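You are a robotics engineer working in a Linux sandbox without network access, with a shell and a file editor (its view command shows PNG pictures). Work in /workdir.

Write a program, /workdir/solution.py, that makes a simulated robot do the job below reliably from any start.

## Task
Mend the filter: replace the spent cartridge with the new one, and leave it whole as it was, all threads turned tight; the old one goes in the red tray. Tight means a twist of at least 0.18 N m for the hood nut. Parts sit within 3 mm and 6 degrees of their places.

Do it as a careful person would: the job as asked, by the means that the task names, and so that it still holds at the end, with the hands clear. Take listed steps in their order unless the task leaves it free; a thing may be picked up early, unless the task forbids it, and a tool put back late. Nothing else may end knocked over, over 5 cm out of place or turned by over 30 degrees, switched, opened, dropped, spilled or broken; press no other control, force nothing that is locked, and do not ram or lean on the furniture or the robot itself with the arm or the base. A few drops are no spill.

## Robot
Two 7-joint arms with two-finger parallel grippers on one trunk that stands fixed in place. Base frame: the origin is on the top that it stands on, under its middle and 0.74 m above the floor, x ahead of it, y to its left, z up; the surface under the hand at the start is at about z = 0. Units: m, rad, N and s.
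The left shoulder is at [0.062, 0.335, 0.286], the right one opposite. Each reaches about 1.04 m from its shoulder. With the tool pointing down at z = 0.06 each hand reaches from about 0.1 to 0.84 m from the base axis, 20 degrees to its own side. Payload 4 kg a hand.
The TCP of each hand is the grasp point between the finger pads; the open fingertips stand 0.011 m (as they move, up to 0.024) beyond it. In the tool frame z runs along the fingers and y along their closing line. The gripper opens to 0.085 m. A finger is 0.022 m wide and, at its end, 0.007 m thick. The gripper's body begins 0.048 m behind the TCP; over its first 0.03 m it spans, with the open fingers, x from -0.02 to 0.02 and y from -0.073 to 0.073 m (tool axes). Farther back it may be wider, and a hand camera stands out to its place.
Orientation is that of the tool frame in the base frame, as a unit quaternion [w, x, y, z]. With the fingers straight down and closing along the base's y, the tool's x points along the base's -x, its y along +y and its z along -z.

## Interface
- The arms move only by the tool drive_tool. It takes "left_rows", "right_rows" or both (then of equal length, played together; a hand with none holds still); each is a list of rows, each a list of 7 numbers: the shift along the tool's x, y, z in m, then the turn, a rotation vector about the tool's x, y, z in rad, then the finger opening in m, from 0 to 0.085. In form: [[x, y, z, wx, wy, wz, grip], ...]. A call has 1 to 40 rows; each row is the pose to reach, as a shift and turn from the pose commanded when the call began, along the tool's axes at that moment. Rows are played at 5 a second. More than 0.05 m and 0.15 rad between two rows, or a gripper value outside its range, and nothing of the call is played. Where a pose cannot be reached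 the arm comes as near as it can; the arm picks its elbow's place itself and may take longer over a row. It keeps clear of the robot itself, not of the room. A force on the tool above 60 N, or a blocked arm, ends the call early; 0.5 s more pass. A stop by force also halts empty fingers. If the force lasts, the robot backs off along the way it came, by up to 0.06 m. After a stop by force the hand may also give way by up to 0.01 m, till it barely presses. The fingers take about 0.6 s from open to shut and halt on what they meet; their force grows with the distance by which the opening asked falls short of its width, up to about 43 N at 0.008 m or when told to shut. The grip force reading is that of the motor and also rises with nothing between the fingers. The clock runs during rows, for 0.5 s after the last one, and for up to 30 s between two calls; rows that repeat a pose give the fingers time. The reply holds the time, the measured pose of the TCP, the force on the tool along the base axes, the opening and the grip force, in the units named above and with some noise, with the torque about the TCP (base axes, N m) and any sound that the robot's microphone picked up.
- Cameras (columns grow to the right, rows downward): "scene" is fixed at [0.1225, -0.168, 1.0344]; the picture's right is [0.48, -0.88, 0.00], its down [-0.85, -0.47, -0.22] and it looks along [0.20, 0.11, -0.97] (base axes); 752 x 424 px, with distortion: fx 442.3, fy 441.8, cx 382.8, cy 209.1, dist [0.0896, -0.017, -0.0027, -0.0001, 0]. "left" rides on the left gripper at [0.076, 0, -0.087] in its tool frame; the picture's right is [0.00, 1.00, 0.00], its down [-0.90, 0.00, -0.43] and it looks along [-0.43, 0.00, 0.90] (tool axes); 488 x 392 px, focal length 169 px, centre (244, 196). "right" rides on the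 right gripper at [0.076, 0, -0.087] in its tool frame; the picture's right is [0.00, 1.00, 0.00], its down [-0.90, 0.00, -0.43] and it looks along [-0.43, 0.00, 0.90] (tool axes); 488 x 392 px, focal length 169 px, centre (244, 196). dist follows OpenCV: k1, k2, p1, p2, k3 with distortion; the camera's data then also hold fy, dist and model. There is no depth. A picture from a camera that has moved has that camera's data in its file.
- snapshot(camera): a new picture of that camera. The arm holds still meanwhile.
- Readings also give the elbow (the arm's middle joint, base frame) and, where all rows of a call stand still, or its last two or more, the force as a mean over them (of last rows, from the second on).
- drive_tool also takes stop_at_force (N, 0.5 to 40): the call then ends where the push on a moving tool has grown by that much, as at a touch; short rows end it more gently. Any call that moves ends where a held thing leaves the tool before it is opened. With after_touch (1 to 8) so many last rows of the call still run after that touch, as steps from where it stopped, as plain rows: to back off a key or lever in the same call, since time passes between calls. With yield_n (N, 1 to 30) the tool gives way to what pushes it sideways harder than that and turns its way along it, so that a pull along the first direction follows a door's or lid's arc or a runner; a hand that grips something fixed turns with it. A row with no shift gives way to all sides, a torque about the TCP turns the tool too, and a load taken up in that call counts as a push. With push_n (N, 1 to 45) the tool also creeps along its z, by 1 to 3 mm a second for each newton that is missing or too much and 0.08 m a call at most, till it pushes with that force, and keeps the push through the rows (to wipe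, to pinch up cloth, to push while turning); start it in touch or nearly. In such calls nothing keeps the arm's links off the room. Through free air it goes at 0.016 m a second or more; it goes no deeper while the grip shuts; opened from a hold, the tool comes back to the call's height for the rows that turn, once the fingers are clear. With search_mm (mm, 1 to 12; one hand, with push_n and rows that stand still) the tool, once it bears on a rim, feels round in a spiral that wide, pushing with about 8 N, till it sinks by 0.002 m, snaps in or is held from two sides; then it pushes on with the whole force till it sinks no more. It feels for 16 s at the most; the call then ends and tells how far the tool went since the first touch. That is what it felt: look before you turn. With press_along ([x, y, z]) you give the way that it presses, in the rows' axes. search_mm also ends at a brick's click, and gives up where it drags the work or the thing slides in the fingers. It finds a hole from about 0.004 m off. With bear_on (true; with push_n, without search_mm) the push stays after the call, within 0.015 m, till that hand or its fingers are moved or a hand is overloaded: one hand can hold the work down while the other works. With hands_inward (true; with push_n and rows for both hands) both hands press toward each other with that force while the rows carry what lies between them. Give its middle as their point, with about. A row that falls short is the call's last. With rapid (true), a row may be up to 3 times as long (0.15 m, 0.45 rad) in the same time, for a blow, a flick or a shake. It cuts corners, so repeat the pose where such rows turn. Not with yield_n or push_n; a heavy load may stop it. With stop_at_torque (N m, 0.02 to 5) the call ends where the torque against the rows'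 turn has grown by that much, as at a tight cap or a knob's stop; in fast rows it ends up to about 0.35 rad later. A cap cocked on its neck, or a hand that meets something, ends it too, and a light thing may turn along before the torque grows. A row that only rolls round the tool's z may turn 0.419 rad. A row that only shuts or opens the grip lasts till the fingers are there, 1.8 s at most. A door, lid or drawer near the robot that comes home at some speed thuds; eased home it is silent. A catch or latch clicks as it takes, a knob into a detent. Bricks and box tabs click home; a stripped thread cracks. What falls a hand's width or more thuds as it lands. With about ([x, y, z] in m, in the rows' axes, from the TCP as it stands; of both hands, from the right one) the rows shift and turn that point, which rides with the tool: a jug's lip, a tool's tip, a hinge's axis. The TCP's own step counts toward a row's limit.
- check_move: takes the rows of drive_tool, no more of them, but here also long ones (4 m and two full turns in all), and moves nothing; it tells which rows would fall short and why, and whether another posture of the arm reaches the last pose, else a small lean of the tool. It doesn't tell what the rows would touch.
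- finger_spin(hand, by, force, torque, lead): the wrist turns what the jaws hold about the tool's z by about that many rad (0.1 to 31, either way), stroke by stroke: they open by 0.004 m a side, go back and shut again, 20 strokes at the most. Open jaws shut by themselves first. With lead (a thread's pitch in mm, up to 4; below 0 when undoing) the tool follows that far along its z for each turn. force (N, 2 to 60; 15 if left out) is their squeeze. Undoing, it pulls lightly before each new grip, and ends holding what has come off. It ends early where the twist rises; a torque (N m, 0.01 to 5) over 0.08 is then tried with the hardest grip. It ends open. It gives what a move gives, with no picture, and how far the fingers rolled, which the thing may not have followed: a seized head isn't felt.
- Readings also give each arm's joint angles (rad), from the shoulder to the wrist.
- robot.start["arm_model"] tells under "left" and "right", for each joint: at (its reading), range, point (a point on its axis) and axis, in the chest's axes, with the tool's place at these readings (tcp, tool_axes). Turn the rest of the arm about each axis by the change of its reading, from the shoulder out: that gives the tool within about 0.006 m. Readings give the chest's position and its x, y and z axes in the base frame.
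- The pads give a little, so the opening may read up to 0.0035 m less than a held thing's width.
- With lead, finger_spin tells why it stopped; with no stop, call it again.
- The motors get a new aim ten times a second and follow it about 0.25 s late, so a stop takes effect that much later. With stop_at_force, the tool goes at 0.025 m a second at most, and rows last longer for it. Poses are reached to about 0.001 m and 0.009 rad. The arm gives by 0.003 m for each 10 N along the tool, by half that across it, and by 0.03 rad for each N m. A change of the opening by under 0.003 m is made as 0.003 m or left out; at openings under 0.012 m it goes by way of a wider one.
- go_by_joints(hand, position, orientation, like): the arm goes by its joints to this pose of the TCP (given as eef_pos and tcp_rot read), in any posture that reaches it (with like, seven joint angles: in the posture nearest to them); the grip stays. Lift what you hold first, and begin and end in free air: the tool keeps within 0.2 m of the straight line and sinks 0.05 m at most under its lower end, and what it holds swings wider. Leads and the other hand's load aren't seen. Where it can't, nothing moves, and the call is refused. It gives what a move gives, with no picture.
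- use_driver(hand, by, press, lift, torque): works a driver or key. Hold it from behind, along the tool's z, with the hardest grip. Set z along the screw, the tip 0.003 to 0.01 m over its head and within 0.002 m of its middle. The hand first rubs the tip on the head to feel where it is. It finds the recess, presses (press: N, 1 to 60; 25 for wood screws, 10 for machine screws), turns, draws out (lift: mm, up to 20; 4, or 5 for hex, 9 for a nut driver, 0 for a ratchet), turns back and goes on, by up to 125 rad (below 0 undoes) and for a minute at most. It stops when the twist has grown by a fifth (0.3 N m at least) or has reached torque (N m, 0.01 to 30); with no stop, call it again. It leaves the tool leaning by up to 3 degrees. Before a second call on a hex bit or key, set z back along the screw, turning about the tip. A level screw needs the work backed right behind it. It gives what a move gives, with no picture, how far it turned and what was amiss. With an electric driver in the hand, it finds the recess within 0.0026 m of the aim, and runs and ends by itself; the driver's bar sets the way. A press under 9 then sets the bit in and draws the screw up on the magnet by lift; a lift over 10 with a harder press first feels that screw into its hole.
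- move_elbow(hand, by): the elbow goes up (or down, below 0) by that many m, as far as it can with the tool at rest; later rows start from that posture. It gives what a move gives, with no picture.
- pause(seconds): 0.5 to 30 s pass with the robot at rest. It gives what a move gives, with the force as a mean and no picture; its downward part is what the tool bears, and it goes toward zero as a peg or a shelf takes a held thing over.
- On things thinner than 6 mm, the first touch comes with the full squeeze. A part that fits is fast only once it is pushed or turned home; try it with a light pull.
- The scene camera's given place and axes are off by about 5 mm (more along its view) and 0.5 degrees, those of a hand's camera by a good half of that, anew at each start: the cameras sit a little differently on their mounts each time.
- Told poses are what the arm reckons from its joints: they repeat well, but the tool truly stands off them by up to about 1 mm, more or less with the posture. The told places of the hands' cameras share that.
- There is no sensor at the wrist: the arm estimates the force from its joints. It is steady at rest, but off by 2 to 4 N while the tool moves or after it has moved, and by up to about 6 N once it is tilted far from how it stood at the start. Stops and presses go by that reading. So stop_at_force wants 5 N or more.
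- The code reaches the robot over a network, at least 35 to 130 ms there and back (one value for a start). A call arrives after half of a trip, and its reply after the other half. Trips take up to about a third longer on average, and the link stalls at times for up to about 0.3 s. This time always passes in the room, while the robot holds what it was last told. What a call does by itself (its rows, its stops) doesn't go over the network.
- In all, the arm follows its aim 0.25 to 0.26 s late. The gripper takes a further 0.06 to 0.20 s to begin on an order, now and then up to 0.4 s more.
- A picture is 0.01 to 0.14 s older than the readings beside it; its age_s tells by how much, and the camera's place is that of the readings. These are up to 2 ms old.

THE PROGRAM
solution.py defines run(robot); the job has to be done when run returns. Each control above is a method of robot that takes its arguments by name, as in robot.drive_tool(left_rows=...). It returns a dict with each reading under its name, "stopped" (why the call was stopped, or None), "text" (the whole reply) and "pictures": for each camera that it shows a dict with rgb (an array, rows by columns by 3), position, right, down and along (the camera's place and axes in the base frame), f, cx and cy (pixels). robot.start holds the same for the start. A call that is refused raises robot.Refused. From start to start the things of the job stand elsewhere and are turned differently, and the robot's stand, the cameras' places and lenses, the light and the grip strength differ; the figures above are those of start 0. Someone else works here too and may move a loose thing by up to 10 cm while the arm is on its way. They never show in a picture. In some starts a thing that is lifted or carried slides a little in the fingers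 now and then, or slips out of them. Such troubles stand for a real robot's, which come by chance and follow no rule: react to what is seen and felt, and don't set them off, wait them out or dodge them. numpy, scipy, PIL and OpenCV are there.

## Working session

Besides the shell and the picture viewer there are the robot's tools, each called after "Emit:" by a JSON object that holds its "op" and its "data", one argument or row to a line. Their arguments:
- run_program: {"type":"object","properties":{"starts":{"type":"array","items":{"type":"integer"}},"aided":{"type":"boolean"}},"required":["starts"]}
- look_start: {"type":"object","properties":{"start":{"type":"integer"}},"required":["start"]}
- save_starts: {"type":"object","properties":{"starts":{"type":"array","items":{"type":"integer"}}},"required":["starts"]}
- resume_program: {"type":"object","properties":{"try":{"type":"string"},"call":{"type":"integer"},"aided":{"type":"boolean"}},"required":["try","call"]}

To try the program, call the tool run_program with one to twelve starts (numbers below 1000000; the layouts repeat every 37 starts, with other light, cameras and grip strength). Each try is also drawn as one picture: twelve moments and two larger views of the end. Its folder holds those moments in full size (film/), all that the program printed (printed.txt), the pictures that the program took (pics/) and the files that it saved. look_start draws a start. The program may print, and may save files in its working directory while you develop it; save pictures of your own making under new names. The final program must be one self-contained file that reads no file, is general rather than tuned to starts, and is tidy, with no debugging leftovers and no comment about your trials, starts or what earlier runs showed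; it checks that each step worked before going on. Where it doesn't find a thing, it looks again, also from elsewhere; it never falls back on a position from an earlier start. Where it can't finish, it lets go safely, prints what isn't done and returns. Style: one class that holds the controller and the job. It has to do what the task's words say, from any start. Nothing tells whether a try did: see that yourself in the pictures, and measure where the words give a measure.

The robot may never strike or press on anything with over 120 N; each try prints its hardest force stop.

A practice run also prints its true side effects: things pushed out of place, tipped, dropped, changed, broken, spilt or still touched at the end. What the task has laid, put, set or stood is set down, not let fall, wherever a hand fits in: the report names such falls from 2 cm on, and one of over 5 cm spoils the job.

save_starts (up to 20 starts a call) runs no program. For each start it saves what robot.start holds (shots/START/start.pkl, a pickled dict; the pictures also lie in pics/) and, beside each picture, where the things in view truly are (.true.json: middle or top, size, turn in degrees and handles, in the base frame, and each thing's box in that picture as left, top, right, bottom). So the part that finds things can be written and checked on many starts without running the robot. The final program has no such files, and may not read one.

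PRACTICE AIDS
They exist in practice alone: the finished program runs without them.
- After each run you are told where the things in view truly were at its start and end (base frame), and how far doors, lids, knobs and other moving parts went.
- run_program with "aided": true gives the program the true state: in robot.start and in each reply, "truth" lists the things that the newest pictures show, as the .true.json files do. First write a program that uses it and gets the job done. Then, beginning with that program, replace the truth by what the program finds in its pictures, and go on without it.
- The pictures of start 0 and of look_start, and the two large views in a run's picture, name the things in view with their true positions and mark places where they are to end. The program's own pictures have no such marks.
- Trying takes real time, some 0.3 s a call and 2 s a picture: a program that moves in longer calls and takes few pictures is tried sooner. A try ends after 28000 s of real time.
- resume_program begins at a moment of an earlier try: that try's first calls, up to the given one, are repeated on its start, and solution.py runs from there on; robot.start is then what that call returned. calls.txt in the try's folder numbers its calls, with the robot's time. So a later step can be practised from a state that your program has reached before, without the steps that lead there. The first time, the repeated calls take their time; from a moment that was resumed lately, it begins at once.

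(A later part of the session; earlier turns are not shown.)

```bash
cd /workdir && sed -n 330,540p dev/vis.py; cat dev/devtail.py; cat dev/mk.sh
```

```text
    places = np.dstack([lattice(centre[0] + span, centre[1] + span), np.full((len(span),) * 2, height)])
    seen = np.array([sample(maps.image, project(maps.view, places)) for maps in all_maps])
    plan = seen[..., 1]
    if all_maps[0].colours[0] == DARK:
        plan = np.array([cv2.morphologyEx(-layer, cv2.MORPH_TOPHAT, np.ones((5, 5))) for layer in plan])
    plan = (plan * seen[..., 0]).sum(0) / np.maximum(seen[..., 0].sum(0), (len(all_maps) + 1) / 2)
    sigma = 0.7 * looks.size * MM / cell
    peak = cv2.GaussianBlur(plan, (0, 0), sigma) - cv2.GaussianBlur(plan, (0, 0), 2 * sigma)
    tops = np.argwhere((peak == cv2.dilate(peak, np.ones((int(2 * sigma) | 1,) * 2))) & (peak > 0.008))
    return [places[i, j] for i, j in sorted(tops, key=lambda ij: -peak[tuple(ij)])[:count]]


def search(view, group, screens, centre=None, radius=0.0):
    """The likeliest poses on the table for the first of a group of parts, each with its likeness.

    It is sought within the radius of the centre, or else right around where it is thought to be."""
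    lead = group[0]
    looks = LOOKS[lead.kind]
    colours = list(dict.fromkeys(c for t in group if t is lead or t.kind == "tub" for c in LOOKS[t.kind].colours))
    maps = colour_maps(view, colours, screens)
    rides = [(GRID if t.kind == "new cartridge" and t is lead else t.shape, np.linalg.inv(lead.pose) @ t.pose) for t in group]
    span = np.arange(-4, 5) if looks.step > 3 else np.arange(-8, 9)
    steps = lattice(span, span, [0]).reshape(-1, 3) * looks.step * MM

    def best(poses, shifts):
        scores = np.array([agreement(maps, [Record(shape=body, pose=pose @ ride) for body, ride in rides], shifts) for pose in poses])
        i, j = np.unravel_index(scores.argmax(), scores.shape)
        return scores[i, j], frame(shifts[j]) @ poses[i]

    def polish(pose, scale):
        return best([turned(pose, yaw * scale) for yaw in yaws(0.25, 0.12)], steps * scale)

    def yaws(most, step):
        return [0] if lead.kind == "nut" else np.arange(-int(most / step), int(most / step) + 1) * step

    starts = [polish(lead.pose, 1.0)[1]] if centre is None else []
    for anchor in np.array(looks.anchors) * MM if centre is not None else ():
        poses = [turned(lead.pose, yaw) for yaw in yaws(looks.period / 2 + 0.08, 0.16)]
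        for blob in blobs([maps], looks, apply(lead.pose, anchor)[2], centre, radius, 6):
            starts.append(best([frame(blob - apply(pose, anchor)) @ pose for pose in poses], steps)[1])
    found = sorted((polish(polish(pose, 0.5)[1], 0.2) for pose in starts), key=lambda r: -r[0])[:3]
    return found + ([best([lead.pose], np.zeros((1, 3)))] if centre is None else [])


def search_fallen(views, thing, screens, centre, radius):
    """The likeliest poses, in any attitude and at any height, for a part that has fallen near a centre."""
    colour, size = FALLEN[thing.kind]
    all_maps = [colour_maps(view, [colour], view.screens + screens) for view in views]
    middle = frame((0, 0, thing.shape.corners[:, 2].max() / 2))
    steps = lattice(*[np.arange(-2, 3)] * 3).reshape(-1, 3) * size * MM / 4
    chance = np.random.default_rng(0)

    def best(pose, scale):
        """Shifts a pose of the part's middle to where it agrees best."""
        foot = pose @ np.linalg.inv(middle)
        shifts = steps * scale + (0, 0, max(-lowest(thing, foot), 0))
        shifts = shifts[shifts[:, 2] >= -lowest(thing, foot) - MM]
        scores = np.mean([agreement(maps, [Record(shape=thing.shape, pose=frame(shifts[0]) @ foot)], shifts - shifts[0])
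                          for maps in all_maps], 0)
        return scores.max(), frame(shifts[scores.argmax()]) @ pose

    def climb(found, count, scale):
        for _ in range(count):
            found = max(found, best(found[1] @ frame(axes=spin(chance.normal(0, 0.3 * scale, 3))), scale), key=lambda r: r[0])
        return found

    attitudes = [spin((0, 0, yaw)) @ spin((tip, 0, 0)) for tip in (0, np.pi / 2, np.pi) for yaw in np.arange(0, TURN, 0.4)]
    attitudes += list(Rotation.random(40, random_state=0).as_matrix())
    places = [blob for height in (0.02, 0.06) for blob in blobs(all_maps, Record(size=size, step=4), height, centre, radius, 2)]
    found = [best(frame(blob, axes), 1.0) for blob in places for axes in attitudes]
    for keep, count, scale in ((12, 8, 0.6), (6, 12, 0.3), (3, 15, 0.12)):
        found = [climb(one, count, scale) for one in sorted(found, key=lambda r: -r[0])[:keep]]
    return [(score, pose @ np.linalg.inv(middle)) for score, pose in found]


def patch(view, scene, pose, facing, *spans):
    """The pixels of a grid on a part's face, and whether each of them shows."""
    points = apply(pose, lattice(*[np.arange(low, high + 1, 2.5) for low, high in spans]).reshape(-1, 3) * MM)
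    pixels, way = project(view, points), view.pose[:3, 3] - points.mean(0)
    if way @ pose[:3, :3] @ facing < 0.15 * np.linalg.norm(way):
        return pixels, np.zeros(len(pixels), bool)
    return pixels, cast(view, scene + view.screens, pixels).depth > (points - view.pose[:3, 3]) @ view.pose[:3, 2] - 0.02


def mark_shares(view, scene, mark, poses):
    """How much of a mark on a part shows where it would be, for each of some poses of the part."""
    image, patches = likeness(view, mark[0]).astype(np.float32), [patch(view, scene, pose, *mark[1:]) for pose in poses]
    return np.array([(sample(image, pixels).ravel() * shows).mean() for pixels, shows in patches])


def front_signs(view, scene, pose):
    """How clearly the new cartridge shows its green label and, opposite it, its key where a pose has them."""
    signs = 0.0
    for side in (0, 1):
        pixels, shows = patch(view, scene, pose @ upright(yaw=side * np.pi), (0, -1, 0), (-20, 20), (-25.1, -25.1), (5, 50))
        if shows.mean() > 0.97:
            red, blue, light = sample(view.tint, pixels).reshape(17, -1, 3).T
            band = (red + blue)[:8].mean() - (red + blue)[-4:].mean()
            relief = light[:13] - np.median(light[:13], 1)[:, None]
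            relief -= np.linspace(-1, 1, 17) * (relief[:, -3:].mean() - relief[:, :3].mean()) / 1.75
            rib, flanks = (np.sqrt((relief[:, columns] ** 2).mean()) for columns in (range(5, 12), range(-3, 3)))
            signs += 0.25 * ramp(rib - flanks, 0.015, 0.05) * (flanks < 0.1) if side else 0.5 * ramp(band, 0.04, 0.16)
    return signs


def face_up(views, others, thing, pose):
    """The ways of turning a cartridge within its outline that are worth trying."""
    middle = frame((0, 0, 0.028))
    poses = [pose @ middle @ frame(axes=axes) @ np.linalg.inv(middle) for axes in Rotation.create_group("O").as_matrix()]
    if thing.kind == "spent cartridge":
        return sorted(poses, key=lambda pose: -round(pose[2, 2], 6))[:12:4]
    ends = sum(mark_shares(view, others, mark, poses) for view in views for mark in ENDS)
    return [poses[np.argmax(ends + [sum(front_signs(view, others, pose) for view in views) for pose in poses])]]


def bare_table(view, places):
    """Which of these level places show as plain table."""
    light = cv2.GaussianBlur(view.tint[..., 2], (0, 0), 0.8)
    rough = cv2.morphologyEx(light, cv2.MORPH_GRADIENT, np.ones((3, 3)))
    plain = (np.hypot(view.tint[..., 0], view.tint[..., 1]) < 0.14) & (light > -0.6) & (light < 0.3) & (rough < 0.12)
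    points = np.dstack([places, np.zeros(places.shape[:2])])
    near = np.linalg.norm(points - view.pose[:3, 3], axis=2) < 0.003 * view.focal[0]
    return near & (sample(plain * open_pixels(view, view.screens), project(view, points)) > 0.9)


# ---------------------------------------------------------------- measuring a part by its edges

def outline(view, scene, thing):
    """The points on a part's edges that show in the picture, with their normals and the colours on both sides."""
    points = apply(thing.pose, thing.shape.points)
    pixels = project(view, points)
    along = project(view, points + thing.shape.tangents @ thing.pose[:3, :3].T * MM) - pixels
    length = np.linalg.norm(along, axis=1)
    depth = (points - view.pose[:3, 3]) @ view.pose[:3, 2]
    facing = length * depth / view.focal[0] / MM
    inside = (pixels > 4).all(1) & (pixels < np.array(view.rgb.shape[1::-1]) - 5).all(1)
    k = np.flatnonzero(inside & (depth > 0.02) & (facing > 0.3))
    across = along[k][:, ::-1] * (1, -1) / length[k, None]
    a, b = (cast(view, scene + view.screens, pixels[k] + side * across) for side in (-0.05, 0.05))
    ridge = ((a.normal * b.normal).sum(1) < 0.8) & (((b.normal - a.normal) * (b.point - a.point)).sum(1) > 0)
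    shows = (np.abs(np.minimum(a.depth, b.depth) - depth[k]) < 0.0006) \
        & ((a.colour != b.colour) | (np.abs(a.depth - b.depth) > 0.002) | ridge) \
        & ~np.isin(a.colour, (HAND, VAGUE)) & ~np.isin(b.colour, (HAND, VAGUE))
    k = k[shows]
    return Record(points=points[k], pixels=pixels[k], across=across[shows], change=TINT[b.colour[shows]] - TINT[a.colour[shows]],
                  weight=np.minimum(facing[k], 1))


def match(view, edge, reach):
    """How many pixels across from each outline point a fitting edge lies in the picture, and how clear it is."""
    offsets = np.arange(-reach - 2, reach + 2.01, 0.5)
    line = edge.pixels[:, None] + offsets[:, None] * edge.across[:, None]
    rgb = sum(sample(view.rgb, line + k * edge.across[:, None, ::-1] * (1, -1)) for k in (-1, 0, 1)) / 3
    slope = np.sqrt(((rgb[:, 2:] - rgb[:, :-2]) ** 2).mean(2))
    tint = sample(view.tint, line)
    change, wanted = tint[:, 8:] - tint[:, :-8], edge.change.copy()
    wanted[np.hypot(wanted[:, 0], wanted[:, 1]) > 0.1, 2] = 0
    fitting = ramp((change * wanted[:, None]).sum(2) / ((wanted ** 2).sum(1)[:, None] + 1e-6), 0.1, 0.35)
    crease = np.linalg.norm(wanted, axis=1) < 0.15
    fitting[crease] = 0.6 * ramp(np.hypot(change[crease, :, 0], change[crease, :, 1]), 0.35, 0.15)
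    here, before, after, offsets = slope[:, 3:-3], slope[:, 2:-4], slope[:, 4:-2], offsets[4:-4]
    clear = fitting * here ** 2 / (here ** 2 + 36) * ((here >= before) & (here > after))
    pick = np.arange(len(clear)), (clear * np.sqrt(here) * np.exp(-(offsets / reach) ** 2)).argmax(1)
    here, before, after = here[pick], before[pick], after[pick]
    return offsets[pick[1]] + 0.25 * np.clip((after - before) / np.maximum(2 * here - before - after, 1e-3), -1, 1), clear[pick]


def fit(views, scene, movers, reaches=(4, 3, 2, 2, 1.5)):
    """Moves groups of parts or cameras till the parts' outlines lie on the edges in the pictures.

    Each mover is a group and how far it is likely to be off, along and about its axes. Each moved part is left with
    `fitted`, the share of its outline that was found."""
    spread = np.concatenate([np.array(s, float) for _, s in movers]) + 1e-7
    total = np.zeros(len(spread))
    things = [t for t in scene if any(t is member for group, _ in movers for member in group)]
    for reach in reaches:
        slopes, offsets, weights = [np.zeros((0, len(spread)))], [np.zeros(0)], [np.zeros(0)]
        for thing in things:
            found = shown = 0.0
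            for view in views:
                edge = outline(view, scene, thing)
                if not len(edge.points):
                    continue
                offset, clear = match(view, edge, reach)
                seen = (edge.points - view.pose[:3, 3]) @ view.pose[:3, :3]
                across = edge.across * view.focal
                pull = np.c_[across, -(across * seen[:, :2]).sum(1) / seen[:, 2]] / seen[:, 2:] @ view.pose[:3, :3].T
                slope = np.zeros((len(pull), len(spread)))
                for i, (group, _) in enumerate(movers):
                    for member, anchor, sign in ((thing, group[0].pose, 1), (view, view.pose, -1)):
                        if any(member is other for other in group):
                            lever = np.cross(edge.points - anchor[:3, 3], pull)
                            slope[:, 6 * i:6 * i + 6] = sign * np.c_[pull @ anchor[:3, :3], lever @ anchor[:3, :3]]
                slopes.append(slope)
                offsets.append(offset)
                weights.append(clear * edge.weight)
                found += edge.weight @ ((clear > 0.2) & (np.abs(offset) < 1))
                shown += edge.weight.sum()
            thing.fitted = found / max(shown, 20)
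        slope, offset, weight = np.vstack(slopes), np.concatenate(offsets), np.concatenate(weights)
        step = np.zeros(len(spread))
        for soft in np.geomspace(reach, 0.3 * reach, 6):
            w = weight / (1 + ((offset - slope @ step) / soft) ** 2) ** 2
            step = np.linalg.solve(slope.T @ (slope * w[:, None]) + np.diag(spread ** -2.0),
                                   slope.T @ (w * offset) - total / spread ** 2)
        total += step
        for (group, _), change in zip(movers, step.reshape(-1, 6)):
            motion = frame(change[:3], spin(change[3:]))
            shared = group[0].pose @ motion @ np.linalg.inv(group[0].pose)
            for member in group:
                member.pose = shared @ member.pose if hasattr(member, "shape") else member.pose @ motion


# ---- development only
import pickle, time, os, traceback
T0 = time.time()
class Tap:
    def __init__(s, robot):
        s.r = robot; s.start = robot.start; s.Refused = robot.Refused; s.n = 0; s.truth = robot.start.get('truth'); s.t = 0
        s.f = open('trace.pkl', 'wb'); pickle.dump(('start', {}, robot.start), s.f); s.log = open('log.txt', 'w')
    def __getattr__(s, name):
        def call(**kw):
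            s.n += 1
            try: r = getattr(s.r, name)(**kw)
            except s.Refused as e:
                s.P('REFUSED', name, e); pickle.dump((name, kw, str(e)), s.f); raise
            pickle.dump((name, kw, r), s.f); s.f.flush()
            s.t = r.get('time', s.t)
            if name == 'snapshot': s.truth = r.get('truth')
            if name == 'drive_tool':
                h = 'left' if 'left_rows' in kw else 'right'; rows = kw[h + '_rows']
                extra = [l for l in r['text'].split('\n') if not l.startswith(('left', 'right', 'chest', 'time')) or 'out of reach' in l]
                s.P('   .', h[0], len(rows), np.round(rows[-1], 4).tolist(), {k: v for k, v in kw.items() if 'rows' not in k} or '', '->', r[h + '_eef_pos'],
                    'w', r[h + '_width'], 'g', r[h + '_grasp_force'], 'F', r[h + '_ft_force'], 'T', r[h + '_wrist_torque'][2], 'j7', r[h + '_joint angles'][6], *extra)
            return r
        return call
    def P(s, *a): print('%d %.1f' % (s.n, s.t), *a, '@%d/%d' % (time.time() - T0, time.process_time()), file=s.log, flush=True)
NM = {'tub': 'filter tub', 'hood': 'fan hood', 'nut': 'hood nut', 'tray': 'red tray', 'leaflet': 'fume filter leaflet'}
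MID = {'tub': (0, 0, .033), 'hood': (0, 0, .02), 'nut': (0, 0, .0205), 'new cartridge': (0, .002, .028), 'spent cartridge': (0, .002, .028), 'tray': (0, 0, .004), 'leaflet': (0, .15, 0)}
class Dev(FilterJob):
    def err(s, t):
        if t.pose is None: return t.kind + ' None'
        c = apply(t.pose, MID[t.kind]); out = '%s %s %.1f tilt%.1f f%.2f' % (t.kind[:5], np.round(c * 1e3, 1).tolist(), np.degrees(heading(t.pose)), np.degrees(np.arccos(np.clip(t.pose[2, 2], -1, 1))), getattr(t, 'fitted', 0))
        T = s.robot.truth or []; T = T['things'] if isinstance(T, dict) else T
        T = [x for x in T if x['name'] == NM.get(t.kind, t.kind)]
        if T:
            x = min(T, key=lambda x: np.linalg.norm(c - x.get('centre', x.get('top'))))
            out += ' ERR %s yaw %s tilt %s' % (np.round((c - x.get('centre', x.get('top'))) * 1e3, 1).tolist(), x['yaw'], x.get('tilt'))
        return out
    def spot(s, thing, views, radius=0.0):
        r = super().spot(thing, views, radius)
        s.robot.P('  spot', radius, r, np.round(SCORES[-len(views):], 2), s.err(s.tub if thing.mounted else thing)); return r
    def gauge(s, view, thing=None, *a):
        try: super().gauge(view, thing, *a)
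        finally: s.robot.P('  gauge', s.err(s.tub if thing.mounted else thing) if thing else '', ('| ' + s.err(s.hood)) if thing is s.tub and s.hood.mounted and s.held else '')
    def gauge_hold(s, view):
        r = super().gauge_hold(view); s.robot.P('  hold', s.err(s.held)); return r
    def set_down(s, ground):
        t = s.laying(ground)
        if s.held.fallen: s.robot.P('  LAY', np.round(ground[:2, 3], 3), 'slant %.0f' % np.degrees(slant(t)), np.round([*s.posture(t), s.swing(t)], 2), 'strain %.1f crowd %.1f' % (s.strain(t), s.crowding(t, s.grip, s.held)))
        super().set_down(ground)
    def bear_down(s, tool):
        r = super().bear_down(tool); s.robot.P('  bear', r, s.held.kind, np.round((s.arm.tool - tool)[:3, 3] * 1e3, 1)); return r
    def seated(s, thing):
        r = super().seated(thing); s.robot.P('  seat', r, s.err(thing)); return r
    def make_out(s, thing, views, *a):
        pickle.dump((s.robot.n, thing.kind, views, [(t.kind, t.pose) for t in besides(s.scene(), [thing])], a, s.robot.truth), open('mo%d.pkl' % s.robot.n, 'wb'))
        r = super().make_out(thing, views, *a); s.robot.P('  LOCATE', '%.2f' % r, len(views), np.round(FS, 2), s.err(thing)); return r
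    def squeeze(s, thing, opening):
        if thing.fallen: s.robot.P('  GRIP', thing.kind, s.grip.lean, 'slant %.0f' % np.degrees(slant(s.arm.tool)), np.round([*s.posture(s.arm.tool), s.swing()], 2), 'cost %.1f' % s.awkwardness(thing, thing.pose, s.grip))
        super().squeeze(thing, opening)
    def calibrate(s):
        super().calibrate(); m = s.arm.mount
        s.robot.P('  mount', s.arm.name, np.round(m[:3, 3] * 1e3, 1), np.round(Rotation.from_matrix(m[:3, :3]).as_rotvec() * 1e3, 1), np.round(s.arm.camera[:3, 3] * 1e3, 1), s.err(s.tub), s.tub.oriented)
    def insist(s, name, step, *things):
        s.robot.P('STEP', name)
        def traced(*a):
            try: step(*a)
            except Exception as e:
                s.robot.P('TROUBLE', e, [f.name for f in traceback.extract_tb(e.__traceback__)][1:]); raise
        r = super().insist(name, traced, *things)
        if os.environ.get('STOP', STOP) == name: raise SystemExit
        return r
SCORES = []; _search = search; STOP = ''
def search(*a):
    r = _search(*a); SCORES.append(max([x[0] for x in r] or [0])); return r
FS = []; _sf = search_fallen
def search_fallen(*a):
    r = _sf(*a); FS[:] = [x[0] for x in r]; return r
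def run(robot):
    try: Dev(Tap(robot)).run()
    except SystemExit: pass
#!/bin/bash
# mk.sh [dev [stop-step]]
cd /workdir; cat dev/vis.py dev/job.py > solution.py
if [ "$1" = dev ]; then sed "s/STOP = ''/STOP = '$2'/" dev/devtail.py >> solution.py; fi
python -m py_compile solution.py && wc -l solution.py
```

```bash
cd /workdir && ls runs | tail -30; cat dev/lg.sh; grep -n "STEP\|TROUBLE" runs/027_start24/log.txt | cut -c1-200; cat runs/027_start24/printed.txt
```

```text
024_start5
024_start6
025_start24
026_start0
026_start1
026_start11
026_start13
026_start14
026_start15
026_start16
026_start2
026_start4
026_start5
026_start6
026_start8
027_start17
027_start19
027_start20
027_start21
027_start22
027_start23
027_start24
027_start25
027_start26
027_start27
027_start28
027_start6
028_start24
028_start26
028_start6
#!/bin/bash
# lg.sh run from to [all]
awk -v a=$2 -v b=$3 '$1>=a && $1<=b' /workdir/runs/$1/log.txt | sed -e "s/{'stop_at_force': \([0-9]*\)}/SF\1/; s/{'push_n': \([0-9]*\)}/P\1/; s/, / /g; s/-0\.0\([] ]\)/0\1/g; s/\([[ ]\)0\.0\([] ]\)/\10\2/g; s/\([[ ]\)0\.0\([] ]\)/\10\2/g; s/\([[ -]\)0\./\1./g; s/  */ /g; s/the commanded pose is now the measured one//; s/stopped in row/STOP/; s/ (.* hand)//" | if [ -z "$4" ]; then grep -v ' \. [lr] '; else cat; fi | cut -c1-${W:-230}
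1:0 0.0 STEP find the parts @0/0
18:11 34.5 STEP take the first nut off @102/19
84:77 177.7 STEP take the second nut off @328/23
149:142 311.8 STEP take the hood off @545/27
169:161 339.6 STEP put the spent cartridge in the tray @586/29
194:183 368.6 STEP put the new cartridge in @627/31
224:206 399.6 STEP put the hood on @671/34
252:227 428.1 STEP put the first nut on @713/36
259:231 433.2 TROUBLE the nut isn't seen where it should be ['put_on', 'pick', 'grasp', 'reach_for', 'gauge', 'gauge'] @720/36
264:234 436.1 TROUBLE the nut no longer stands where it stood ['put_on', 'pick', 'grasp', 'hover'] @723/36
331:298 548.8 STEP tighten the first nut @879/54
464:429 727.5 STEP put the second nut on @1234/75
492:450 753.9 STEP tighten the second nut @1274/78
597:550 908.7 STEP set the filter straight @1581/100
601:553 913.7 STEP check the result @1586/101
While trying to put the first nut on: the nut isn't seen where it should be
While trying to put the first nut on: the nut no longer stands where it stood
A nut is tight; the twist on it read 0.20 N m.
A nut is tight; the twist on it read 0.35 N m.
The filter is mended.
```

```bash
cd /workdir && W=200 dev/lg.sh 027_start24 227 300 all | head -110
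```

```text
227 428.1 spot 0 True [.93] tub [399.2 1.3 33.0] -56.0 tilt0.0 f0.51 ERR [2.2 -.7 0] yaw -56.0 tilt 0 @713/36
227 428.1 seat True hood [399.2 1.3 66.0] -56.0 tilt0.0 f0.71 ERR [2.2 -.7 0] yaw -56.0 tilt 0 @713/36
227 428.1 STEP put the first nut on @713/36
228 430.0 . l 4 [-.0628 .0908 0 .001 .0017 .0596 .0378] -> [.2882 .0045 .1407] w .0384 g 0 F [-.2 .7 2.8] T -.04 j7 .166 @715/36
229 430.0 spot 0 True [.88] nut [288.4 2.8 20.5] 150.3 tilt0.0 f0.82 ERR [2.4 -1.2 -.5] yaw 106.0 tilt 0 @716/36
230 433.2 . l 12 [.0005 .0005 .0549 .0013 -.0001 .0013 .0378] SF10 -> [.288 .0035 .0853] w .038 g .1 F [-2.2 -1.2 3.9] T -.01 j7 .211 @719/36
231 433.2 spot 0 False [.27] nut [288.6 2.3 20.5] 150.3 tilt0.0 f0.00 ERR [-8.4 -100.7 9.5] yaw 152.0 tilt 81 @720/36
231 433.2 spot .06 False [.42] nut [288.6 2.3 20.5] 150.3 tilt0.0 f0.00 ERR [-8.4 -100.7 9.5] yaw 152.0 tilt 81 @720/36
231 433.2 gauge nut [288.6 2.3 20.5] 150.3 tilt0.0 f0.00 ERR [-8.4 -100.7 9.5] yaw 152.0 tilt 81 @720/36
231 433.2 TROUBLE the nut isn't seen where it should be ['put_on' 'pick' 'grasp' 'reach_for' 'gauge' 'gauge'] @720/36
232 435.2 . l 5 [-.0001 0 -.0548 -.0059 -.0008 -.0022 .0378] -> [.2879 .0036 .1406] w .0384 g 0 F [-.2 -1.8 .8] T -.13 j7 .18 @721/36
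233 436.1 . l 2 [.001 .0002 .0001 .0062 .001 .0015 .0378] -> [.2884 .0023 .1401] w .0384 g 0 F [-1.0 -1.0 1.6] T -.11 j7 .18 @722/36
234 436.1 spot 0 False [.] nut [288.6 2.3 20.5] 150.3 tilt0.0 f0.00 ERR [-8.4 -100.7 9.5] yaw 152.0 tilt 81 @723/36
234 436.1 spot .14 False [.6] nut [288.6 2.3 20.5] 150.3 tilt0.0 f0.08 ERR [-8.4 -100.7 9.5] yaw 152.0 tilt 81 @723/36
234 436.1 TROUBLE the nut no longer stands where it stood ['put_on' 'pick' 'grasp' 'hover'] @723/36
235 437.5 . l 2 [.0002 0 -.0001 -.0056 -.0004 -.0021 .0378] -> [.2884 .0024 .1402] w .0384 g .1 F [-1.0 -1.0 1.6] T -.11 j7 .18 @724/36
236 438.5 . l 2 [-.0001 0 -.0001 .0016 .001 .0015 .0378] -> [.2884 .0024 .1402] w .0384 g .1 F [-1.0 -1.0 1.7] T -.1 j7 .18 @725/36
237 439.7 . l 3 [0 .0001 -.0251 0 0 0 .085] -> [.2883 .0026 .1658] w .0848 g .1 F [-1.1 .6 1.5] T -.12 j7 .168 @726/36
238 443.9 . l 18 [-.0296 .0341 .0003 .0029 -.0045 2.2761 .085] -> [.244 .0112 .1655] w .0848 g .1 F [-.8 -.4 1.9] T .01 j7 2.08 @730/36
240 447.1 . l 13 [-.0449 -.0455 .0002 -.001 -.0009 -1.5705 .085] -> [.2798 -.042 .1648] w .0848 g .1 F [-2.2 -.1 2.3] T 0 j7 .705 @733/37
242 450.4 . l 13 [-.0452 -.0453 -.0002 .0001 .0007 -1.569 .085] -> [.3322 -.0055 .166] w .0848 g .1 F [-2.6 -.2 2.3] T -.08 j7 -.504 @737/37
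244 453.7 . l 13 [-.0453 -.0451 .0003 .0005 .0004 -1.5699 .085] -> [.2955 .0473 .1654] w .0848 g 0 F [-1.3 -1.2 2.1] T .08 j7 -1.861 @741/37
245 453.7 LOCATE 1.47 4 [.81 .81 .81] nut [297.8 102.1 11.0] -6.6 tilt79.8 f0.65 ERR [.8 -.9 0] yaw 152.0 tilt 81 @751/44
246 462.7 . l 4 [.0988 -.0171 -.0003 .0004 .0004 -.1949 .085] -> [.2959 .1472 .1656] w .0848 g 0 F [-.6 -1.6 1.6] T .1 j7 -1.888 @757/44
248 466.0 . l 13 [-.045 .0449 .0002 0 -.002 1.5704 .085] -> [.3422 .1026 .1654] w .0848 g 0 F [-1.3 .8 1.5] T -.08 j7 -.45 @761/44
250 469.3 . l 13 [-.0453 .0446 .0004 -.0005 .0014 1.5717 .085] -> [.2977 .0581 .1649] w .0848 g .1 F [0 .1 2.3] T -.08 j7 .77 @765/44
252 472.6 . l 13 [-.0448 .0444 -.0003 -.0013 .0007 1.5704 .085] -> [.2533 .1019 .1655] w .0848 g .1 F [-1.0 -.1 1.3] T .05 j7 2.215 @769/44
253 472.6 LOCATE 1.53 4 [.78 .78 .78] nut [298.4 102.3 11.3] -6.6 tilt78.7 f0.75 ERR [1.4 -.7 .3] yaw 152.0 tilt 81 @777/51
254 482.9 . l 12 [-.0421 -.0253 .0249 .0004 -.0005 -1.4392 .0378] -> [.2954 .0772 .1402] w .0384 g 0 F [-1.1 -1.1 1.5] T -.04 j7 .949 @784/51
255 485.1 . l 8 [0 .0001 0 .0003 -.5888 -.0004 .0378] -> [.2955 .0772 .1405] w .0384 g 0 F [-1.0 -1.2 1.9] T -.12 j7 .559 @787/51
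256 486.1 . l 2 [.0161 .0001 -.0109 -.0007 -.0001 -.0003 .0378] -> [.2931 .0579 .1406] w .0384 g .1 F [-.8 .7 1.3] T -.12 j7 .548 @788/51
257 490.3 . l 18 [.0445 .0001 .0667 -.001 -.0001 -.0011 .0378] SF10 -> [.2926 .0583 .06] w .0384 g 0 F [-1.0 -.9 3.0] T -.13 j7 .499 @792/51
258 490.3 gauge nut [298.1 102.7 10.9] -7.0 tilt80.0 f0.91 ERR [1.1 -.3 -.1] yaw 152.0 tilt 81 @793/51
259 492.8 . l 9 [.001 .0004 .0354 .0045 -.0221 .0047 .0378] SF10 -> [.2948 .0765 .0299] w .0384 g .1 F [-1.3 -1.2 1.5] T -.03 j7 .492 @795/51
260 492.8 gauge nut [297.9 102.9 10.5] -7.2 tilt80.3 f0.77 ERR [.9 -.1 -.5] yaw 152.0 tilt 81 @796/51
261 493.9 . l 2 [.0004 .0005 .0004 .0026 -.0064 .0033 .0378] -> [.2939 .0767 .0299] w .0384 g .1 F [-.9 -1.6 2.4] T -.04 j7 .496 @797/51
261 493.9 GRIP nut 45 slant 35 [ .49 1.1 -.87] cost 5.6 @797/51
262 495.5 . l 1 [0 0 0 0 0 0 .016] -> [.2939 .0767 .0297] w .024 g 34.1 F [-.9 -1.5 2.5] T -.03 j7 .496 @799/51
263 495.5 gauge nut [297.7 103.1 10.3] -7.4 tilt80.4 f0.56 ERR [1.7 .1 -.7] yaw 151.0 tilt 81 @800/52
264 498.6 . l 12 [-.0737 0 -.1037 0 0 0 .016] -> [.2936 .0766 .1572] w .024 g 34.7 F [-1.2 -1.4 1.5] T -.29 j7 .562 @805/52
264 498.6 LAY [ .344 -.219] slant 45 [.39 .52 .04] strain 0 crowd 0 @805/52
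265 501.1 . l 8 [-.0001 .0003 -.0003 .001 .6182 .0009 .016] -> [.293 .077 .157] w .024 g 34.0 F [-.8 -.2 1.7] T .05 j7 .939 @808/52
266 503.9 . l 11 [.2759 -.0785 .0004 -.0003 -.0005 -.6469 .016] -> [.3363 -.2069 .1574] w .024 g 33.8 F [-1.1 0 2.0] T -.11 j7 .098 @813/52
267 506.5 . l 10 [0 -.0001 .0002 -.0045 .7843 -.0005 .016] -> [.3375 -.2062 .1572] w .024 g 33.5 F [-.7 -1.3 2.8] T .09 j7 .257 @817/52
268 506.5 hold nut [344.8 -220.0 128.6] 30.1 tilt0.2 f0.93 ERR [1.8 -2.0 .6] yaw 142.0 tilt 1 @818/52
269 511.4 . l 21 [-.0716 -.0014 .0696 -.0002 .0002 .0001 .016] SF10 -> [.3373 -.205 .0571] w .024 g 34.2 F [-2.1 -.2 2.4] T .3 j7 .237 @825/52
270 513.6 . l 18 [-.0234 0 .0233 -.0004 .0001 .0001 .016] SF7 -> [.3376 -.2056 .0497] w .024 g 33.8 F [-1.4 -1.4 2.7] T .17 j7 .232 STOP 8: the force on the tool changed by as much as was asked; the c
271 515.0 . l 14 [-.019 .0002 .0173 -.0032 -.0085 -.0008 .016] SF7 -> [.3373 -.2055 .0497] w .024 g 34.6 F [-1.9 -1.3 2.9] T .2 j7 .23 STOP 4: the force on the tool changed by as much as was asked; th
272 516.0 . l 1 [0 0 0 0 0 0 .04] -> [.3377 -.2046 .0496] w .04 g 0 F [-1.7 -1.3 2.1] T .16 j7 .23 @832/52
273 517.4 . l 4 [-.0003 -.0005 -.0352 .002 0 .0001 .04] -> [.3251 -.1833 .0747] w .04 g .1 F [-.6 -.9 2.0] T .03 j7 .229 @834/52
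274 519.2 . l 6 [.0465 .0005 -.0461 -.0013 -.0043 .0008 .04] -> [.3255 -.1833 .1403] w .04 g .1 F [-2.1 -.8 2.0] T .16 j7 .264 @835/52
275 519.2 spot 0 True [.83] nut [345.1 -219.1 20.5] 30.2 tilt0.0 f0.86 ERR [2.1 -1.1 -.5] yaw 142.0 tilt 0 @836/52
276 520.8 . r 4 [-.0636 -.0958 -.0002 .0017 -.001 .3995 .085] -> [.2388 -.5629 .3601] w .0852 g .1 F [1.0 .8 -1.3] T .04 j7 2.386 @838/52
277 523.4 . l 10 [.0001 -.0001 .0002 .0038 -.7844 0 .0378] -> [.3256 -.183 .14] w .0372 g 0 F [-1.4 -.9 1.5] T 0 j7 .138 @840/52
278 524.4 . l 2 [.0393 .001 0 -.0001 .0022 -.0047 .0378] -> [.3441 -.218 .139] w .0372 g .1 F [-2.1 -.2 2.3] T .03 j7 .108 @841/52
279 524.4 spot 0 True [.9] nut [345.0 -218.7 20.5] 30.3 tilt0.0 f0.78 ERR [2.0 -.7 -.5] yaw 142.0 tilt 0 @842/52
280 527.6 . l 12 [.0007 -.0004 .0541 .0001 .0013 -.0014 .0378] SF10 -> [.3449 -.2185 .0857] w .0372 g .1 F [-.7 -.4 2.4] T .08 j7 .131 @845/52
281 527.6 gauge nut [344.9 -218.8 20.5] 30.3 tilt0.0 f0.79 ERR [1.9 -.8 -.5] yaw 142.0 tilt 0 @846/52
282 529.9 . l 8 [0 .0005 .0347 .0001 .0013 .0003 .0378] SF10 -> [.3442 -.2186 .0508] w .0372 g 0 F [-.7 .1 3.2] T .04 j7 .138 @848/52
283 529.9 gauge nut [344.3 -218.9 20.5] 30.4 tilt0.0 f0.85 ERR [1.3 -.9 -.5] yaw 142.0 tilt 0 @848/52
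284 531.0 . l 2 [-.0001 .0002 .0001 .0001 .0013 -.003 .0378] -> [.3443 -.2187 .051] w .0372 g 0 F [-.7 .2 3.3] T .05 j7 .138 @849/52
285 532.9 . l 1 [0 0 0 0 0 0 .016] -> [.3443 -.2186 .0509] w .024 g 33.7 F [-.7 .2 3.3] T .04 j7 .138 @851/52
286 532.9 gauge nut [344.1 -218.9 20.5] 30.4 tilt0.0 f0.77 ERR [1.1 -.9 -.5] yaw 142.0 tilt 0 @852/52
287 535.6 . l 10 [-.0001 .0001 -.1061 0 0 0 .016] -> [.3442 -.2184 .1572] w .024 g 33.8 F [-.5 .4 1.2] T -.01 j7 .099 @856/52
288 538.8 . l 13 [-.1004 -.0879 .0001 -.0004 .0014 -1.632 .016] -> [.3692 -.0872 .1569] w .024 g 34.3 F [-1.2 -.1 .8] T -.05 j7 -1.108 @860/52
289 538.8 hold nut [368.0 -89.2 124.4] 124.0 tilt0.4 f0.87 ERR [0 -2.2 -1.6] yaw -124.0 tilt 0 @862/53
289 538.8 gauge @862/53
289 538.8 spot 0 True [.88] tub [398.4 1.7 33.0] -55.9 tilt0.0 f0.34 ERR [1.4 -.3 0] yaw -56.0 tilt 0 @862/53
290 540.9 . l 4 [.0759 -.0008 -.0021 -.0024 .0062 -.0009 .016] -> [.432 -.0442 .1591] w .024 g 34.2 F [-.9 -.2 1.6] T .08 j7 -.977 @865/53
291 540.9 hold nut [430.9 -46.3 126.7] 123.9 tilt0.4 f0.90 ERR [-.1 -2.3 -2.3] yaw -124.0 tilt 1 @866/53
291 540.9 gauge tub [397.9 1.6 33.0] -55.9 tilt0.0 f0.49 ERR [.9 -.4 0] yaw -56.0 tilt 0 | hood [398.0 1.7 66.0] -56.0 tilt0.0 f0.70 ERR [1.0 -.3 0] yaw -56.0 tilt 0 @867/53
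292 542.6 . l 4 [-.0007 -.0002 .0343 .0006 -.0018 .0002 .016] -> [.4312 -.0445 .1243] w .024 g 34.2 F [-.9 -.4 3.1] T .13 j7 -.937 @869/53
293 542.6 hold nut [430.4 -46.6 91.9] 123.9 tilt0.4 f0.84 ERR [.4 -1.6 -2.1] yaw -124.0 tilt 1 @870/53
293 542.6 gauge tub [398.2 1.5 33.0] -55.9 tilt0.0 f0.41 ERR [1.2 -.5 0] yaw -56.0 tilt 0 | hood [398.4 1.7 66.0] -56.0 tilt0.0 f0.67 ERR [1.4 -.3 0] yaw -56.0 tilt 0 @870/54
294 544.0 . l 2 [.0001 .0001 .0028 .0017 -.0023 -.0007 .016] -> [.4316 -.0449 .1215] w .024 g 34.9 F [-1.1 -.8 .5] T .01 j7 -.935 @872/54
295 546.5 . l 10 [0 -.0001 .0179 -.0002 .0007 -.0007 .016] SF7 -> [.4316 -.0443 .109] w .024 g 33.8 F [-1.5 .3 2.0] T .08 j7 -.927 STOP 9: the force on the tool changed by as much as was asked; the co
295 546.5 bear True nut [-. .3 -1.9] @876/54
296 547.4 . l 1 [0 0 0 0 0 0 .04] -> [.4313 -.0448 .1088] w .04 g .1 F [-1.1 .6 1.9] T .04 j7 -.929 @877/54
297 548.8 . l 4 [-.0004 .0002 -.0308 0 0 0 .04] -> [.4312 -.0449 .1405] w .04 g .1 F [-1.8 -1.1 1.0] T -.15 j7 -.956 @878/54
298 548.8 spot 0 True [.92] tub [398.7 2.7 33.0] -54.9 tilt0.0 f0.43 ERR [1.7 -.3 0] yaw -55.0 tilt 0 @879/54
298 548.8 seat True nut [432.0 -44.8 78.5] -54.9 tilt0.0 f0.80 ERR [1.0 -.8 .5] yaw -124.0 tilt 0 @879/54
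298 548.8 STEP tighten the first nut @879/54
299 551.7 . l 8 [.0005 -.0002 -.0042 .0015 .0015 -.9742 .0378] -> [.431 -.0444 .1439] w .0372 g 0 F [-1.8 .3 1.9] T -.09 j7 -1.808 @882/54
300 551.7 spot 0 True [.92] tub [398.8 2.2 33.0] -54.8 tilt0.0 f0.42 ERR [1.8 -.8 0] yaw -55.0 tilt 0 @883/55
```

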